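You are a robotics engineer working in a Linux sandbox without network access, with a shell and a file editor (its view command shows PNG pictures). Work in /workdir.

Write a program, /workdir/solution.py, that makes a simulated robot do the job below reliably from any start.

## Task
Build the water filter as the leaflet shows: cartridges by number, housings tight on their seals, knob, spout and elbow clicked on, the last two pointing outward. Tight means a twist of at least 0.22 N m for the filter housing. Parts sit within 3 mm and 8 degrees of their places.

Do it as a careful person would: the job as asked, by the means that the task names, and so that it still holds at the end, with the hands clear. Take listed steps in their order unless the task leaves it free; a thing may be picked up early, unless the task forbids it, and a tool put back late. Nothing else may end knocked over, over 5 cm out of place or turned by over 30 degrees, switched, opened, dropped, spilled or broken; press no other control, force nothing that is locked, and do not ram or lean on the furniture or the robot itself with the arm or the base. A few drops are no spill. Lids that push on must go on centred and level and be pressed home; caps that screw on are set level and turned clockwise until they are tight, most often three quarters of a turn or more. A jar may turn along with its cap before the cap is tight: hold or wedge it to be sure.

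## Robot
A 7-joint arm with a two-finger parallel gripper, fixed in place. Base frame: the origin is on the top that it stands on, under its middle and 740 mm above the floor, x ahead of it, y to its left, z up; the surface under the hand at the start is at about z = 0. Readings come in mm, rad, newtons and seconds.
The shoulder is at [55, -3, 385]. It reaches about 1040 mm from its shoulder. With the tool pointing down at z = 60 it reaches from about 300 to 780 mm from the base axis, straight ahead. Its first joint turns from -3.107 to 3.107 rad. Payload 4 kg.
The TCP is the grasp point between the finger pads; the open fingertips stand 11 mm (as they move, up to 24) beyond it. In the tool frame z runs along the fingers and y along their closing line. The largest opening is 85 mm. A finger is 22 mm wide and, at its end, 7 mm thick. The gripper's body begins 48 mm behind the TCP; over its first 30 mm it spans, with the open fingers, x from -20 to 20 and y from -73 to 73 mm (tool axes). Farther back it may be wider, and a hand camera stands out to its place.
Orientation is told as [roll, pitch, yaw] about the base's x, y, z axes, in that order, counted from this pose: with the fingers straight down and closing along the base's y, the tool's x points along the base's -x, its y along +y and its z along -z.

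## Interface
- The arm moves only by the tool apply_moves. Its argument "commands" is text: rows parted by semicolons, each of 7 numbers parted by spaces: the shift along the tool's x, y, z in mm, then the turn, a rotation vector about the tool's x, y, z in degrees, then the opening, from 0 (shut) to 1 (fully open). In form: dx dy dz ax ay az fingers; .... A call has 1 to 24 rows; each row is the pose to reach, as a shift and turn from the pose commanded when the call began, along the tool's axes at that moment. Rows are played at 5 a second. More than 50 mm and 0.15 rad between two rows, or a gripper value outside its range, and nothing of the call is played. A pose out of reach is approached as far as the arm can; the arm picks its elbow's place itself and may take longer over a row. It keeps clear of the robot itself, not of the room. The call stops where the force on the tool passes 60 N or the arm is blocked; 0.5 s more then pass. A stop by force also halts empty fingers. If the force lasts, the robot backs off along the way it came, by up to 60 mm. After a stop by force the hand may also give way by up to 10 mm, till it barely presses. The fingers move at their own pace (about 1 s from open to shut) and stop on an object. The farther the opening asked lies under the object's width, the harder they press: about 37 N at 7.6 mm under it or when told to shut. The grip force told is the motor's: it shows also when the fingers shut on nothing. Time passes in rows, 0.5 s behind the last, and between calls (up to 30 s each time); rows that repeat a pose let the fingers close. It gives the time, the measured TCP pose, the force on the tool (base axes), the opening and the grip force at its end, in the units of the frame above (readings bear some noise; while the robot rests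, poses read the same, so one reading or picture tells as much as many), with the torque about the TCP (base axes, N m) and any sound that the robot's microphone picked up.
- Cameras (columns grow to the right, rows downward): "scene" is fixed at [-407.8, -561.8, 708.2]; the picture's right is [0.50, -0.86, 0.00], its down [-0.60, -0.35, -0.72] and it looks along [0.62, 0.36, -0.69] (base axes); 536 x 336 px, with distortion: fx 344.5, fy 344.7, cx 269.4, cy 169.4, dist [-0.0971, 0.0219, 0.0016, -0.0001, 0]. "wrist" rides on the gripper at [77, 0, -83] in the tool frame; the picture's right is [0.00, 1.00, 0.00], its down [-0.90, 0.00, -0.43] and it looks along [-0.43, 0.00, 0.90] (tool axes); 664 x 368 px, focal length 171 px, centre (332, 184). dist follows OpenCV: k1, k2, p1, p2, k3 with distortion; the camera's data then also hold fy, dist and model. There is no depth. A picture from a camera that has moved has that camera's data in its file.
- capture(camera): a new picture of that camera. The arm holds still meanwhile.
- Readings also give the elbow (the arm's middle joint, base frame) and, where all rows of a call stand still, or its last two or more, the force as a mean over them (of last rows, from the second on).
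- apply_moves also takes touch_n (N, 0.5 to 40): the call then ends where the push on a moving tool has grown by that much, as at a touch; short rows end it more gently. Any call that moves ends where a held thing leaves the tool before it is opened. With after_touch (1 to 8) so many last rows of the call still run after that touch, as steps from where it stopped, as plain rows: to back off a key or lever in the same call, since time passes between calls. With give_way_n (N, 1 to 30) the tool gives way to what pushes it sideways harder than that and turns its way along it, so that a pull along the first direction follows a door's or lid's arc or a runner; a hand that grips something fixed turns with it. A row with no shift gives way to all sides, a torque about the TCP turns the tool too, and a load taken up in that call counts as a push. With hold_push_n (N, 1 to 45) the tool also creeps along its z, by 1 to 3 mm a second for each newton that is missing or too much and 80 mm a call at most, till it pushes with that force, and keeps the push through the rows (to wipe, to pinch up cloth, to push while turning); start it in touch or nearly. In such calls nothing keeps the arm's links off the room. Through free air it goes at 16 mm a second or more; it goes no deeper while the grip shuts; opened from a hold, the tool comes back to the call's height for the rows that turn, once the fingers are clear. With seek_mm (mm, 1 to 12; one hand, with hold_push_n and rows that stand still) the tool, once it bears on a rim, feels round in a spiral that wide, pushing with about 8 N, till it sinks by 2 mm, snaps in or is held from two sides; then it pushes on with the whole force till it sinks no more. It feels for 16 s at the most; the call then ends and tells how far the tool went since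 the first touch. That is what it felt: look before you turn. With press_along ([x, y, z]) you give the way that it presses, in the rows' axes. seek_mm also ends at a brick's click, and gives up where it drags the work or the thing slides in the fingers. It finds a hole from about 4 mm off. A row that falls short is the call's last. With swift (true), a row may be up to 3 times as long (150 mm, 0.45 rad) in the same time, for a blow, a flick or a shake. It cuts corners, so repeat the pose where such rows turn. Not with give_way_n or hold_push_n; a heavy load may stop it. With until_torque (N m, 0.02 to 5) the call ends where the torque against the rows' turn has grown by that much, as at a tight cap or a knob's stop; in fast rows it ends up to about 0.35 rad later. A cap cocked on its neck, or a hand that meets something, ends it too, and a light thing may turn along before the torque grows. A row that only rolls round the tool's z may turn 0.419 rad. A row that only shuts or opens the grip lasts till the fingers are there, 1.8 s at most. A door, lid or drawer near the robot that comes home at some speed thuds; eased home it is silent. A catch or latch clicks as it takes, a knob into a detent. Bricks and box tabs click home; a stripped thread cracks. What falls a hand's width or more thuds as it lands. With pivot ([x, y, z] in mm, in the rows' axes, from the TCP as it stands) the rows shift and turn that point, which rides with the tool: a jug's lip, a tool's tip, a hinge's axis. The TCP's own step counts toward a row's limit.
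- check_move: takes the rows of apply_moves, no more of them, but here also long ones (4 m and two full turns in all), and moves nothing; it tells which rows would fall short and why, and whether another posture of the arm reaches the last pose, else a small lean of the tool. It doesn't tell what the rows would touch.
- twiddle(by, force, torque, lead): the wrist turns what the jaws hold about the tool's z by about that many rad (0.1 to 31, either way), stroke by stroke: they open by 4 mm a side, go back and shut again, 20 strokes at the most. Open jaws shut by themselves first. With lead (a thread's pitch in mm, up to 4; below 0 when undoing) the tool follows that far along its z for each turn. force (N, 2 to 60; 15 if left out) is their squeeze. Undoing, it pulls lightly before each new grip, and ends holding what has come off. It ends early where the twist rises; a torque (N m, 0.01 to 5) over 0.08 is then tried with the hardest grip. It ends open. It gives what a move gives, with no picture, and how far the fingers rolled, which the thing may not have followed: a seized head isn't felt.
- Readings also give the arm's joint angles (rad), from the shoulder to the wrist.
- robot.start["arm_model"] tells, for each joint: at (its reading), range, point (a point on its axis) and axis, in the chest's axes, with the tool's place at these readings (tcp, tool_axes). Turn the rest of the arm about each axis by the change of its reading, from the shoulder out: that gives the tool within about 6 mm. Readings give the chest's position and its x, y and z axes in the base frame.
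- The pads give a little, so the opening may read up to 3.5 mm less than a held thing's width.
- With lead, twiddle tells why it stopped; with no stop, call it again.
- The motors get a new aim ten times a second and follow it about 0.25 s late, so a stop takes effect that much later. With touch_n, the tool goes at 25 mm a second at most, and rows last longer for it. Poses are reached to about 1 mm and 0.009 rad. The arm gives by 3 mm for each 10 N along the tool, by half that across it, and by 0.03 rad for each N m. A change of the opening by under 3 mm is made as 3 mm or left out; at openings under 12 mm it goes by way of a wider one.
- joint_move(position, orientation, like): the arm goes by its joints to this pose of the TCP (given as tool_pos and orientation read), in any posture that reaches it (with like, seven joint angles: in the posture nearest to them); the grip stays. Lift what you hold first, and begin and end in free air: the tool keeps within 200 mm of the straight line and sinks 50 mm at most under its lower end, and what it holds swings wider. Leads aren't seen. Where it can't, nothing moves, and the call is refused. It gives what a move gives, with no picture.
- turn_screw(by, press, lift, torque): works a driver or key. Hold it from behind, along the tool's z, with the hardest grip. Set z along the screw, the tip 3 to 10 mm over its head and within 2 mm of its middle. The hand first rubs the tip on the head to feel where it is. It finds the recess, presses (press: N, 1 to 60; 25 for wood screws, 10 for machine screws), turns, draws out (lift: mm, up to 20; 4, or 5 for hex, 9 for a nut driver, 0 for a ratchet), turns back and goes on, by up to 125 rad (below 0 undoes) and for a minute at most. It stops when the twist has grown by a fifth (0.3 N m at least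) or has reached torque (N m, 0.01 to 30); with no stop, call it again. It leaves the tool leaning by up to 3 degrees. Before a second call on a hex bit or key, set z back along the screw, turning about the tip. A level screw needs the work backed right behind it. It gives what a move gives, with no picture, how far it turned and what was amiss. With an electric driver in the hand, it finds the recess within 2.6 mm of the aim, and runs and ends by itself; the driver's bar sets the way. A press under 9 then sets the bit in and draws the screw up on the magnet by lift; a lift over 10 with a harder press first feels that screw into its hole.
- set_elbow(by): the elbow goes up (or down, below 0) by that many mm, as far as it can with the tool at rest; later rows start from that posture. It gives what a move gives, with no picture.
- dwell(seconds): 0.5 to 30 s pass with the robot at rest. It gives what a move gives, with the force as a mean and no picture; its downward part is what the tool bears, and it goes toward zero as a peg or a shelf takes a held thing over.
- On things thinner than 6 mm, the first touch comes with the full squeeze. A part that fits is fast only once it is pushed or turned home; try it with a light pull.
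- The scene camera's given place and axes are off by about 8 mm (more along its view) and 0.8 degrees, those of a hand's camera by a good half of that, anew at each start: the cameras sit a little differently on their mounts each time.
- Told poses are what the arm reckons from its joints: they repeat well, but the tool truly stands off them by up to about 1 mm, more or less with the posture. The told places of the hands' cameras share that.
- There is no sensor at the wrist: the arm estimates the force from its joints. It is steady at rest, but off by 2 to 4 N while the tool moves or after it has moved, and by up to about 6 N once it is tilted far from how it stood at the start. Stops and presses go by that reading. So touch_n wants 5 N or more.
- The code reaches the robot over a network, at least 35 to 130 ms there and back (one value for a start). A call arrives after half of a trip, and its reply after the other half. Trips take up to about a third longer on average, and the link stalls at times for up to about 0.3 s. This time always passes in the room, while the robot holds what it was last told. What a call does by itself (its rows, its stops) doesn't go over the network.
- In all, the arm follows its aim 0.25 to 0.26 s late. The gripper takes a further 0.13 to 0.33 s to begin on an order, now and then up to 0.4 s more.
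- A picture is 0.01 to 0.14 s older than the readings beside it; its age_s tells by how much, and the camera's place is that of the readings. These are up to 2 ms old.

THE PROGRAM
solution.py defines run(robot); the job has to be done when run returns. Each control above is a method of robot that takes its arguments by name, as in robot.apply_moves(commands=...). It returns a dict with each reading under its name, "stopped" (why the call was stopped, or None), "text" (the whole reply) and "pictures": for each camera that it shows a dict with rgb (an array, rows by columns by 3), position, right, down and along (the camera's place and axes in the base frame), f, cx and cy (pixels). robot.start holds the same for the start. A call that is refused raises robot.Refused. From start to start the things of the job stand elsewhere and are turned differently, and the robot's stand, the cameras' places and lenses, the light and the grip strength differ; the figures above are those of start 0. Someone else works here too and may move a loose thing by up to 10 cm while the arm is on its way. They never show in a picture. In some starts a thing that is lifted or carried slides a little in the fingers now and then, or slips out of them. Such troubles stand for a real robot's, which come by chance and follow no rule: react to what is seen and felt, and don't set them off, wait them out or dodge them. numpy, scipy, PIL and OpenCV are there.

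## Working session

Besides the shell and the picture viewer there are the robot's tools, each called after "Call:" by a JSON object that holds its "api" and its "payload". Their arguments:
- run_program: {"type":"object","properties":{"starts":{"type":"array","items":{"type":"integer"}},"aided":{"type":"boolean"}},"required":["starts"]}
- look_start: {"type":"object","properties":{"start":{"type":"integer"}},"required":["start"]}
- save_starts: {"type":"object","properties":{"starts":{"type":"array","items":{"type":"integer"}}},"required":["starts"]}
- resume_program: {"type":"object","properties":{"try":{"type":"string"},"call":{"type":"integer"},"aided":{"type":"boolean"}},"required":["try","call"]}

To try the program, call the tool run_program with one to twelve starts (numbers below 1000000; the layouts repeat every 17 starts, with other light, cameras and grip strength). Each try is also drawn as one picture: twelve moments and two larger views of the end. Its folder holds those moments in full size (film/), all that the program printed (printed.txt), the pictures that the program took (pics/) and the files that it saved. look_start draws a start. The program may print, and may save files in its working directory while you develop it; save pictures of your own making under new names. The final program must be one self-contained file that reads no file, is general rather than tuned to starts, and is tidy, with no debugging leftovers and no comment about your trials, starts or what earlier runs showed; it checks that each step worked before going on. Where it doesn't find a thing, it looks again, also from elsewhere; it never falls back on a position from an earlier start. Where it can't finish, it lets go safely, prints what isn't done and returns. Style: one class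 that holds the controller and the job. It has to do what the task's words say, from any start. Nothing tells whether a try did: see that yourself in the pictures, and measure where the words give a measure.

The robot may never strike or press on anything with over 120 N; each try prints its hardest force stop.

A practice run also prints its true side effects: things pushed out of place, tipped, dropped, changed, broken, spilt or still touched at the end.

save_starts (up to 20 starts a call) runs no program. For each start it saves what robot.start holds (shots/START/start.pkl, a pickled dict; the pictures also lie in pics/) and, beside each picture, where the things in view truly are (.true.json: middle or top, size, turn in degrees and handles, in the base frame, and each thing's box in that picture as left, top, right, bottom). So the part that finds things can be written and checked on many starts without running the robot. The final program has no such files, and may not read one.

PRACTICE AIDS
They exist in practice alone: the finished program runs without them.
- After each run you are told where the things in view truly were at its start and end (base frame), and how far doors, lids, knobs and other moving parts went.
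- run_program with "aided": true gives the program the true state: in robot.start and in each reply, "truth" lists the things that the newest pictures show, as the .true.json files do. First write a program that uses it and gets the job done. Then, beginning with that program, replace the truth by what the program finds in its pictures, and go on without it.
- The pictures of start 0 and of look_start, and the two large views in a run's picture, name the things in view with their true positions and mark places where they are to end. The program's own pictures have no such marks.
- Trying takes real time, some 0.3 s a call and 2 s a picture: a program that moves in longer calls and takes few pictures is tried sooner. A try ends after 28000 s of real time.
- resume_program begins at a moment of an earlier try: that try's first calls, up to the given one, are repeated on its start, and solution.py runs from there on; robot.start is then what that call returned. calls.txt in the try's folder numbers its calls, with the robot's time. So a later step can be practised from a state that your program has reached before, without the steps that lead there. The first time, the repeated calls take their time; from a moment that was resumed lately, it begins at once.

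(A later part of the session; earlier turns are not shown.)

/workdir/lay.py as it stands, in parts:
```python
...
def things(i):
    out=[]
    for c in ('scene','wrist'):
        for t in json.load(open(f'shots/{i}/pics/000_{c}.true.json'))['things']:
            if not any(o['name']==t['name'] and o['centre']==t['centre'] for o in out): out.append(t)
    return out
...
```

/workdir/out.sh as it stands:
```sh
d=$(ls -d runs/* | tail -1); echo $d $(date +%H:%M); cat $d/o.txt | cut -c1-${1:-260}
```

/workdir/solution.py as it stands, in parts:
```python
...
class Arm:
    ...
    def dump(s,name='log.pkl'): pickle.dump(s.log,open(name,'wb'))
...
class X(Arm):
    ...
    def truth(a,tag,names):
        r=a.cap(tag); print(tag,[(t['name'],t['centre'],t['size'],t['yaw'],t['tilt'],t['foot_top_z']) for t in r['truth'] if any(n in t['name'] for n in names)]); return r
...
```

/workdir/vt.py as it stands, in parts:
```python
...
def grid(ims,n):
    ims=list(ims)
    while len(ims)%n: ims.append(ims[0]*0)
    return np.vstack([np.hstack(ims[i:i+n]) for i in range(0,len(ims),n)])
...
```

View /workdir/v/a.png

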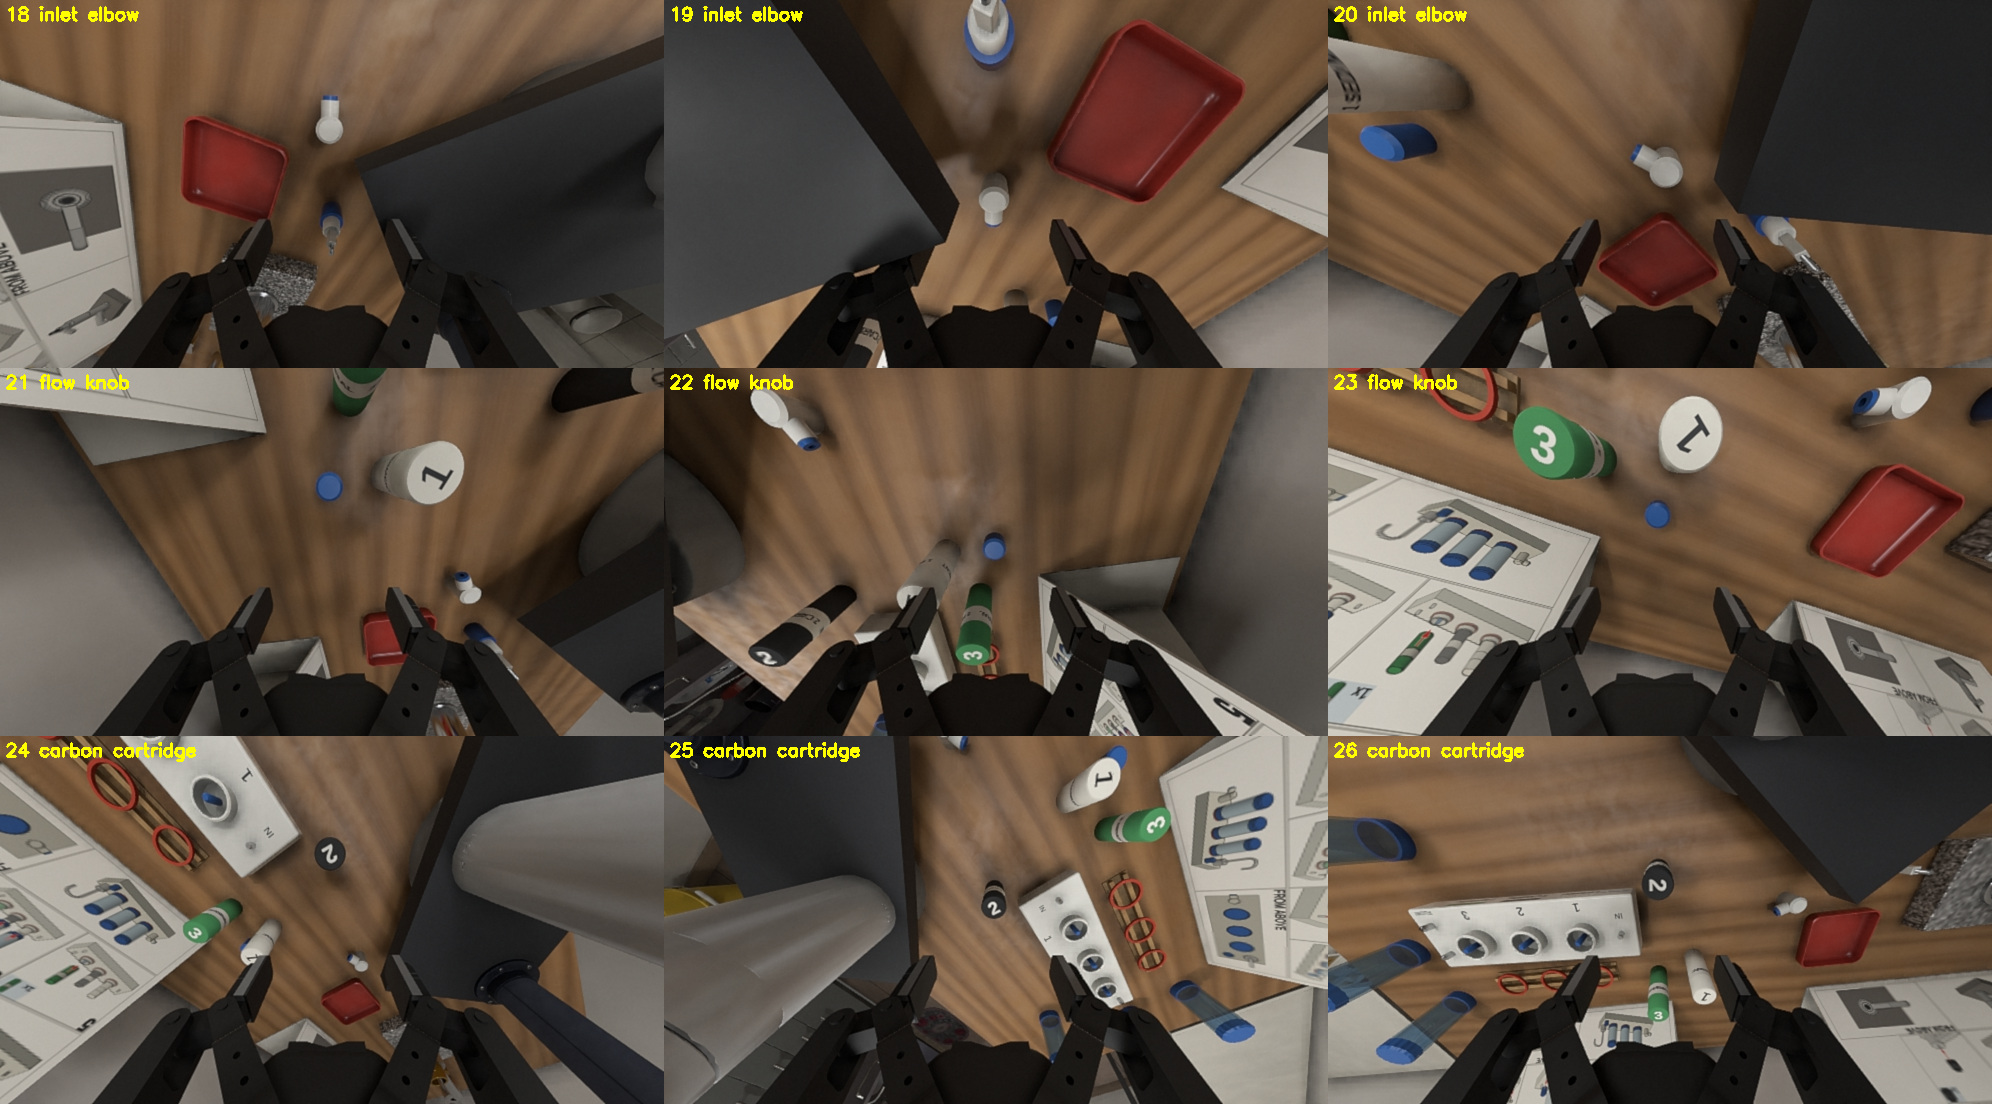

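```bash
cd /workdir && python - <<'E'
from lay import *
for i in range(17):
    T=things(i); b=[t for t in T if t['name']=='water filter base'][0]
    a=np.radians(b['yaw']);R=np.array([[np.cos(a),-np.sin(a)],[np.sin(a),np.cos(a)]])
    P=np.array([(-145.5,8),(-85,8),(0,8),(85,8),(146,26),(146,-27.3)])@R.T+b['centre'][:2]-[60,0]
    s=[np.hypot(t['centre'][0]-60,t['centre'][1]) for t in T if t['name']=='housing seal']
    print(i,np.hypot(*P.T).round(),np.round(s))
E
mkdir -p src && cat > dev/e8.py <<'E'
import sys, pickle, numpy as np
from scipy.spatial.transform import Rotation
SH=np.array([60.,0,385.])
def hand(q):
    T=np.eye(4); T[:3,3]=q[:3]; T[:3,:3]=Rotation.from_euler('ZY',q[3:5]).as_matrix()*[1,-1,-1]; return T
def wrap(a): return (a+np.pi)%(2*np.pi)-np.pi
def clamp(q):
    q=np.array(q,float); w=hand(q)@[0,0,-309.5,1]; d=w[:3]-SH; r=np.hypot(*d[:2])
    r2=np.clip(r,max(200,np.sqrt(max(250**2-d[2]**2,0))),np.sqrt(722**2-d[2]**2)); q[:2]+=d[:2]*(r2/r-1); return q
def pol(q):
    az=np.arctan2(q[1],q[0]-60); return np.array([az,np.hypot(q[0]-60,q[1]),q[2],wrap(q[3]-az),q[4]])
def car(c): return np.array([60+c[1]*np.cos(c[0]),c[1]*np.sin(c[0]),c[2],c[3]+c[0],c[4]])
class A:
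    def __init__(s,r):
        s.r=r; s.last=r.start; s.at=s.meas(); s.q=np.array([*s.at[:3,3],np.arctan2(s.at[1,0],s.at[0,0]),0]); s.V=[]; s.truth={}
    def meas(s):
        T=np.eye(4); T[:3,3]=s.last['tool_pos']; T[:3,:3]=Rotation.from_euler('xyz',s.last['orientation']).as_matrix()*[-1,1,-1]; return T
    def go(s,q):
        a,b=pol(s.q),pol(q); P=np.array([clamp(car(a+(b-a)*t)) for t in np.linspace(0,1,60)])
        d=np.diff(P,axis=0); c=np.r_[0,np.cumsum(np.maximum(np.linalg.norm(d[:,:3],axis=1)/45,np.linalg.norm(d[:,3:],axis=1)/.135))]
        n=int(np.ceil(c[-1]+1.5)); v=np.minimum(1,np.minimum(np.arange(1,n+1),np.arange(n,0,-1))*.4); u=np.cumsum(v)/v.sum()*c[-1]
        Q=np.array([np.interp(u,c,P[:,k]) for k in range(5)]).T
        for i in range(0,n,24):
            rows=[]
            for x in Q[i:i+24]:
                D=np.linalg.inv(s.at)@hand(x); rows.append(' '.join('%.3f'%v for v in (*D[:3,3],*Rotation.from_matrix(D[:3,:3]).as_rotvec(degrees=True),1)))
            s.last=s.r.apply_moves(commands=';'.join(rows)); s.at=hand(x)
            if s.last['stopped'] or 'out of reach' in s.last['text']: print(s.last['text']); s.at=s.meas()
        s.q=Q[-1]; E=np.linalg.inv(hand(s.q))@s.meas()
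        print('go',s.q.round(2),'err',E[:3,3].round(1),Rotation.from_matrix(E[:3,:3]).as_rotvec().round(3),s.last['joint angles'],s.last['force'],s.last['time_s'])
    def cap(s,tag):
        r=s.r.capture(camera='wrist'); c=r['pictures']['wrist']; s.V.append((tag,c))
        print('   cam',(np.linalg.inv(s.at)@[*c['position'],1])[:3].round(1))
        for t in r['truth']: s.truth[(t['name'],*t['centre'])]=t
def run(robot):
    sys.stdout=open('o.txt','w',buffering=1)
    a=A(robot); Z=340
    for t in robot.start['truth']: a.truth[(t['name'],*t['centre'])]=t
    print(robot.start['joint angles'],pol(a.q))
    a.go([*a.q[:2],Z,*a.q[3:]])
    for az in np.radians(np.linspace(-105,70,6)): a.go(car([az,390,Z,0,0])); a.cap('A')
    for az in np.radians(np.linspace(50,-120,5)): a.go(car([az,270,Z,2.3,0])); a.cap('B')
    b=[t for t in a.truth.values() if t['name']=='water filter base'][0]; y=np.radians(b['yaw']); R=np.array([[np.cos(y),-np.sin(y)],[np.sin(y),np.cos(y)]])
    for e in [(200,-170),(370,-130),(370,110),(200,140),(0,130),(-200,140),(-400,130),(-400,-100),(-220,-170)]:
        e=R@e+b['centre'][:2]; az=np.arctan2(e[1],e[0]-60); r=np.hypot(e[0]-60,e[1])
        if r<300 or min(np.linalg.norm(c['position'][:2]-e) for _,c in a.V)<90: continue
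        a.go(car([az,r-60,Z,0,-.2])); a.cap('C')
    az=np.arctan2(b['centre'][1],b['centre'][0]-60)
    for psi,z in ((-2.4,200),(-.8,165),(.8,200),(2.4,165)):
        h=az+psi; e=np.array(b['centre'][:2])-30*np.array([np.cos(h),np.sin(h)])
        if psi<-2: a.go([*e,Z,h,0])
        a.go([*e,z,h,0]); a.cap('D')
    pickle.dump((a.V,list(a.truth.values())),open('survey.pkl','wb'))
E
cp dev/e8.py solution.py; python - <<'E'
import pickle,numpy as np
for i in range(17):
    s=pickle.load(open(f'/workdir/shots/{i}/start.pkl','rb')); print(i,s['tool_pos'],s['joint angles'])
E
```

```text
0 [201. 211. 251. 310. 369. 341.] [356. 376. 415.]
1 [289. 326. 389. 458. 520. 496.] [417. 475. 543.]
2 [505. 457. 395. 342. 330. 282.] [575. 507. 446.]
3 [344. 383. 446. 516. 577. 552.] [437. 495. 562.]
4 [245. 294. 369. 448. 511. 496.] [411. 460. 520.]
5 [267. 282. 323. 378. 435. 403.] [394. 452. 520.]
6 [250. 251. 276. 322. 377. 341.] [364. 390. 433.]
7 [474. 417. 340. 266. 232. 196.] [460. 406. 368.]
8 [209. 243. 305. 375. 438. 416.] [392. 439. 498.]
9 [457. 406. 341. 286. 273. 224.] [548. 486. 432.]
10 [492. 434. 355. 279. 240. 208.] [530. 469. 418.]
11 [241. 237. 256. 299. 352. 316.] [373. 393. 430.]
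12 [531. 477. 403. 334. 304. 265.] [486. 431. 391.]
13 [242. 294. 371. 451. 515. 501.] [412. 453. 507.]
14 [508. 460. 398. 346. 334. 286.] [523. 473. 437.]
15 [484. 432. 363. 303. 284. 238.] [526. 467. 419.]
16 [241. 234. 250. 291. 344. 308.] [354. 369. 405.]
0 [291.2, -451.7, 288.0] [-1.075, 0.567, 0.042, 1.471, -0.024, 1.101, -2.021]
1 [525.2, -139.6, 304.8] [0.18, 0.581, 0.766, 1.545, -0.424, 1.185, -2.477]
2 [538.7, -73.2, 362.3] [0.363, 0.539, 0.857, 1.438, -0.408, 1.347, -2.63]
3 [526.0, -106.7, 355.3] [0.319, 0.543, 0.897, 1.475, -0.429, 1.33, -2.532]
4 [474.8, 188.6, 341.4] [-0.03, 0.497, -0.7, 1.543, 0.333, 1.222, 2.417]
5 [132.0, -423.2, 289.3] [-1.293, 0.407, 0.157, 1.749, -0.073, 0.993, -1.665]
6 [545.3, -96.7, 318.5] [0.347, 0.635, 0.937, 1.489, -0.522, 1.283, -2.496]
7 [168.7, 426.7, 309.5] [1.23, 0.41, -0.122, 1.67, 0.056, 1.065, 1.772]
8 [325.5, -328.8, 361.9] [-0.813, 0.311, 0.108, 1.63, -0.035, 1.203, -2.213]
9 [417.4, -348.1, 302.1] [-0.723, 0.534, 0.084, 1.48, -0.047, 1.127, -2.327]
10 [534.6, 185.6, 299.7] [-0.007, 0.656, -0.661, 1.424, 0.414, 1.201, 2.44]
11 [215.4, -463.1, 348.5] [-1.208, 0.468, 0.066, 1.436, -0.031, 1.236, -1.862]
12 [540.1, 65.4, 300.0] [-0.45, 0.744, -1.052, 1.513, 0.663, 1.271, 2.456]
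13 [504.5, -201.4, 334.6] [-0.035, 0.525, 0.63, 1.475, -0.318, 1.244, -2.438]
14 [513.2, -178.8, 363.3] [0.059, 0.513, 0.716, 1.421, -0.339, 1.332, -2.471]
15 [381.6, 338.9, 345.9] [0.721, 0.433, -0.131, 1.508, 0.059, 1.206, 2.283]
16 [358.1, -249.0, 294.6] [-0.513, 0.318, 0.241, 1.873, -0.091, 0.962, -2.347]
```

Call:
{"api": "run_program", "payload": {"starts": [0,2], "aided": true}}

```text
start 0: the program ran to its end; ended at 60 s after 45 calls; force stops 0; side effects: none; picture: runs/012_start0/film.png
truly, at the start (base frame, mm): water filter base middle [110.0, -240.0, 34.0], turned -130.0 degrees; housing seal middle [247.0, -303.0, 19.0], turned -142.0 degrees; sediment cartridge middle [339.0, -265.0, 50.0], turned -129.0 degrees; housing seal middle [176.0, -358.0, 19.0], turned -142.0 degrees; carbon cartridge middle [256.0, -44.0, 50.0], turned 142.0 degrees; housing seal middle [105.0, -413.0, 19.0], turned -142.0 degrees; mineral cartridge middle [369.0, -216.0, 50.0], turned 47.0 degrees; filter housing middle [-155.0, -346.0, 58.0], turned -48.0 degrees; filter housing middle [-21.0, -470.0, 58.0], turned -131.0 degrees; filter housing middle [52.0, -528.0, 58.0], turned -102.0 degrees; gooseneck spout middle [-95.0, -432.0, 65.0], turned 36.0 degrees; inlet elbow middle [399.0, -18.0, 18.0], turned 4.0 degrees; flow knob middle [305.0, -192.0, 13.0], turned -85.0 degrees; leaflet middle [280.0, -525.0, 133.0], turned -134.0 degrees; seal rest middle [176.0, -358.0, 8.0], turned -142.0 degrees
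truly, at the end (base frame, mm): water filter base middle [110.0, -240.0, 34.0], turned -130.0 degrees; housing seal middle [247.0, -303.0, 19.0], turned -142.0 degrees; sediment cartridge middle [339.0, -265.0, 50.0], turned -129.0 degrees; housing seal middle [176.0, -358.0, 19.0], turned -142.0 degrees; carbon cartridge middle [256.0, -44.0, 50.0], turned 142.0 degrees; housing seal middle [105.0, -413.0, 19.0], turned -142.0 degrees; mineral cartridge middle [369.0, -216.0, 50.0], turned 47.0 degrees; filter housing middle [-155.0, -346.0, 58.0], turned -48.0 degrees; filter housing middle [-21.0, -470.0, 58.0], turned -131.0 degrees; filter housing middle [52.0, -528.0, 58.0], turned -102.0 degrees; gooseneck spout middle [-95.0, -432.0, 65.0], turned 36.0 degrees; flow knob middle [305.0, -192.0, 13.0], turned -85.0 degrees; seal rest middle [176.0, -358.0, 8.0], turned -142.0 degrees; leaflet middle [280.0, -525.0, 133.0], turned -134.0 degrees

start 2: the program ran to its end; ended at 56 s after 40 calls; force stops 0; side effects: none; picture: runs/012_start2/film.png
truly, at the start (base frame, mm): water filter base middle [357.0, -251.0, 34.0], turned -174.0 degrees; housing seal middle [478.0, -395.0, 19.0], turned 174.0 degrees; sediment cartridge middle [608.0, -287.0, 50.0], turned -55.0 degrees; housing seal middle [388.0, -386.0, 19.0], turned 174.0 degrees; carbon cartridge middle [602.0, -105.0, 50.0], turned -133.0 degrees; housing seal middle [299.0, -377.0, 19.0], turned 174.0 degrees; mineral cartridge middle [608.0, -353.0, 50.0], turned -113.0 degrees; filter housing middle [212.0, -91.0, 58.0], turned 58.0 degrees; filter housing middle [37.0, -246.0, 58.0], turned 149.0 degrees; filter housing middle [43.0, -366.0, 58.0], turned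 178.0 degrees; gooseneck spout middle [-28.0, -163.0, 65.0], turned -159.0 degrees; inlet elbow middle [754.0, -281.0, 18.0], turned 88.0 degrees; flow knob middle [716.0, -192.0, 13.0], turned -95.0 degrees
truly, at the end (base frame, mm): water filter base middle [357.0, -251.0, 34.0], turned -174.0 degrees; housing seal middle [478.0, -395.0, 19.0], turned 174.0 degrees; sediment cartridge middle [608.0, -287.0, 50.0], turned -55.0 degrees; housing seal middle [388.0, -386.0, 19.0], turned 174.0 degrees; carbon cartridge middle [602.0, -105.0, 50.0], turned -133.0 degrees; housing seal middle [299.0, -377.0, 19.0], turned 174.0 degrees; mineral cartridge middle [608.0, -353.0, 50.0], turned -113.0 degrees; filter housing middle [37.0, -246.0, 58.0], turned 149.0 degrees; filter housing middle [43.0, -366.0, 58.0], turned 178.0 degrees; gooseneck spout middle [-28.0, -163.0, 65.0], turned -159.0 degrees; inlet elbow middle [754.0, -281.0, 18.0], turned 88.0 degrees; flow knob middle [716.0, -192.0, 13.0], turned -95.0 degrees; seal rest middle [388.0, -386.0, 8.0], turned 174.0 degrees; leaflet middle [322.0, -549.0, 133.0], turned -179.0 degrees
```

```bash
cd /workdir && ./out.sh
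```

```text
bash: ./out.sh: Permission denied
```

```bash
cd /workdir && chmod +x out.sh && ./out.sh; cat > m2.py <<'E'
import sys,glob
from vt import *
V,T=pickle.load(open(glob.glob(f'runs/{sys.argv[1]}/survey.pkl')[0],'rb'))
ims=[]
for i,(t,c) in enumerate(V):
    a=cv2.resize(c['rgb'][:,:,::-1],None,fx=.72,fy=.72,interpolation=cv2.INTER_AREA); cv2.putText(a,f'{i} {t}',(5,20),0,0.6,(0,255,255),2); ims.append(a)
cv2.imwrite('v/a.png',grid(ims,4))
E
python m2.py 012_start2
```

```text
runs/012_start2 04:32
[0.363, 0.539, 0.857, 1.438, -0.408, 1.347, -2.63] [-1.51738739e-01  4.84264318e+02  3.62300000e+02 -2.98985391e+00
  0.00000000e+00]
go [538.7  -73.2  340.    -3.14   0.  ] err [-0.1 -0.2  0.5] [0. 0. 0.] [0.36, 0.56, 0.846, 1.484, -0.426, 1.29, -2.613] [-1.0, 0.7, 0.0] 1.0
go [ -40.94 -376.71  340.     -1.83    0.  ] err [-0.2 -0.2  0.2] [ 0.007  0.002 -0.002] [-1.285, 0.298, 0.721, 1.798, -0.223, 1.126, 0.25] [0.4, 1.4, 0.7] 5.2
   cam [ 76.2  -0.3 -83.5]
go [ 193.39 -366.48  340.     -1.22    0.  ] err [ 0.5 -0.4  0.2] [-0.004 -0.004 -0.   ] [-0.852, 0.278, 0.475, 1.784, -0.136, 1.117, 0.148] [-1.1, 1.0, -1.1] 7.4
   cam [ 78.1  -0.7 -82.3]
go [ 379.47 -223.69  340.     -0.61    0.  ] err [-0.4 -0.6  0.6] [-0.002 -0.004 -0.001] [-0.443, 0.264, 0.213, 1.78, -0.059, 1.108, 0.068] [0.2, -0.1, 0.1] 9.6
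   cam [ 76.8  -0.9 -82.7]
go [450.   0. 340.   0.   0.] err [-0.2 -0.4  0.5] [ 0.    -0.002  0.001] [-0.044, 0.265, -0.051, 1.773, 0.016, 1.105, -0.014] [-0.9, -0.8, -0.5] 11.8
   cam [ 76.7  -0.3 -82.7]
go [379.47 223.69 340.     0.61   0.  ] err [-0.1 -0.3  0.6] [-0.004  0.004  0.002] [0.368, 0.281, -0.311, 1.772, 0.099, 1.103, -0.103] [-0.2, 0.2, 0.8] 14.0
   cam [ 76.7  -0.5 -82.9]
go [193.39 366.48 340.     1.22   0.  ] err [-0.1 -0.6  0.3] [-0.005 -0.     0.003] [0.798, 0.314, -0.555, 1.763, 0.188, 1.117, -0.197] [-0.6, 0.2, 0.5] 16.3
   cam [ 77.1  -0.3 -83.1]
go [233.55 206.83 340.     3.17   0.  ] err [ 0.3 -0.2  0.6] [-0.     0.002  0.001] [0.087, 0.021, -0.78, 2.079, 0.016, 1.051, 2.295] [-1.7, 0.8, -0.5] 20.3
   cam [ 76.4   0.2 -82.9]
go [327.69  35.24 340.     2.43   0.  ] err [-0.3 -0.5  0.2] [-0.002  0.005  0.001] [-0.272, 0.005, -0.391, 2.086, -0.002, 1.052, 2.313] [-0.8, 1.0, -0.1] 22.4
   cam [ 76.5  -0.3 -83.6]
go [ 281.17 -154.87  340.      1.69    0.  ] err [-0.7 -0.4  0.4] [0.    0.    0.002] [-0.623, -0.005, -0.003, 2.096, 0.0, 1.051, 2.307] [0.1, 1.4, -1.7] 24.6
   cam [ 76.3   0.2 -82.8]
go [ 118.44 -263.6   340.      0.95    0.  ] err [-0.5 -0.4  0.4] [-0.    -0.002 -0.   ] [-0.974, -0.019, 0.382, 2.11, 0.009, 1.047, 2.3] [-0.5, 0.9, 0.0] 26.8
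   cam [ 76.9  -0.1 -83. ]
go [-7.5000e+01 -2.3383e+02  3.4000e+02  2.1000e-01  0.0000e+00] err [0.1 0.2 0.7] [-0.002  0.    -0.001] [-1.318, -0.035, 0.77, 2.119, 0.026, 1.047, 2.281] [0.2, 0.3, -0.8] 28.9
   cam [ 77.6   0.1 -82.9]
go [ 3.3264e+02 -3.3382e+02  3.4000e+02 -8.9000e-01 -2.0000e-01] err [ 0.2 -0.4 -0.2] [ 0.    -0.001 -0.001] [-0.34, 0.255, 0.686, 1.864, -0.234, 0.892, 0.239] [-0.7, 0.2, -1.1] 32.2
   cam [ 77.5  -0.4 -83. ]
go [ 5.2192e+02 -3.3416e+02  3.4000e+02 -6.3000e-01 -2.0000e-01] err [0.3 0.2 0.2] [ 0.002 -0.005  0.002] [-0.318, 0.562, 0.525, 1.389, -0.335, 1.079, 0.255] [-1.1, 1.2, -1.0] 34.1
   cam [ 77.7   0.1 -82.2]
go [ 7.1426e+02 -3.1261e+02  3.4000e+02 -4.5000e-01 -2.0000e-01] err [-0.2  0.5  0.3] [ 0.002 -0.001  0.001] [-0.344, 0.99, 0.457, 0.522, -0.405, 1.475, 0.119] [-0.2, 0.4, 0.2] 36.2
   cam [ 76.5   0.3 -83.2]
go [ 6.8511e+02 -1.0024e+02  3.4000e+02 -1.6000e-01 -2.0000e-01] err [-0.4  0.   0. ] [-0.002  0.006  0.001] [0.052, 0.693, 0.429, 1.133, -0.312, 1.168, 0.195] [0.3, 1.1, -0.7] 38.4
   cam [ 76.4  -0.2 -84.2]
go [ 386.98 -249.8   340.     -3.1     0.  ] err [-0.1  0.2  0. ] [-0.002  0.    -0.002] [0.192, 0.553, 1.307, 1.737, -0.557, 1.292, -1.859] [-0.5, 0.1, -1.3] 43.9
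go [ 386.98 -249.8   200.     -3.1     0.  ] err [0.1 0.  0.7] [-0.002  0.    -0.   ] [0.049, 0.752, 1.098, 1.946, -0.822, 0.981, -1.649] [-1.3, 0.3, 0.3] 45.6
   cam [ 76.6  -0.4 -82.9]
go [ 354.93 -221.07  165.     -1.5     0.  ] err [0.5 0.1 0.3] [-0.    -0.002 -0.004] [-0.202, 0.592, 0.621, 2.108, -0.595, 0.621, -0.255] [-0.3, -0.1, 0.1] 49.1
   cam [ 77.5  -0.5 -82.8]
go [ 3.2714e+02 -2.5395e+02  2.0000e+02  1.0000e-01  0.0000e+00] err [-0.2 -0.4 -0.3] [-0.002  0.002  0.001] [-0.607, 0.45, 0.206, 2.068, -0.152, 0.634, 1.014] [-1.6, -0.1, 0.5] 52.7
   cam [ 77.3   0.  -83.8]
go [ 360.82 -280.76  165.      1.7     0.  ] err [-0.3  0.3  0.4] [ 0.002 -0.001  0.002] [-0.913, 0.609, -0.229, 1.944, 0.232, 0.613, 2.229] [-1.0, 1.6, 0.0] 56.3
   cam [ 76.8   0.8 -82.8]
```

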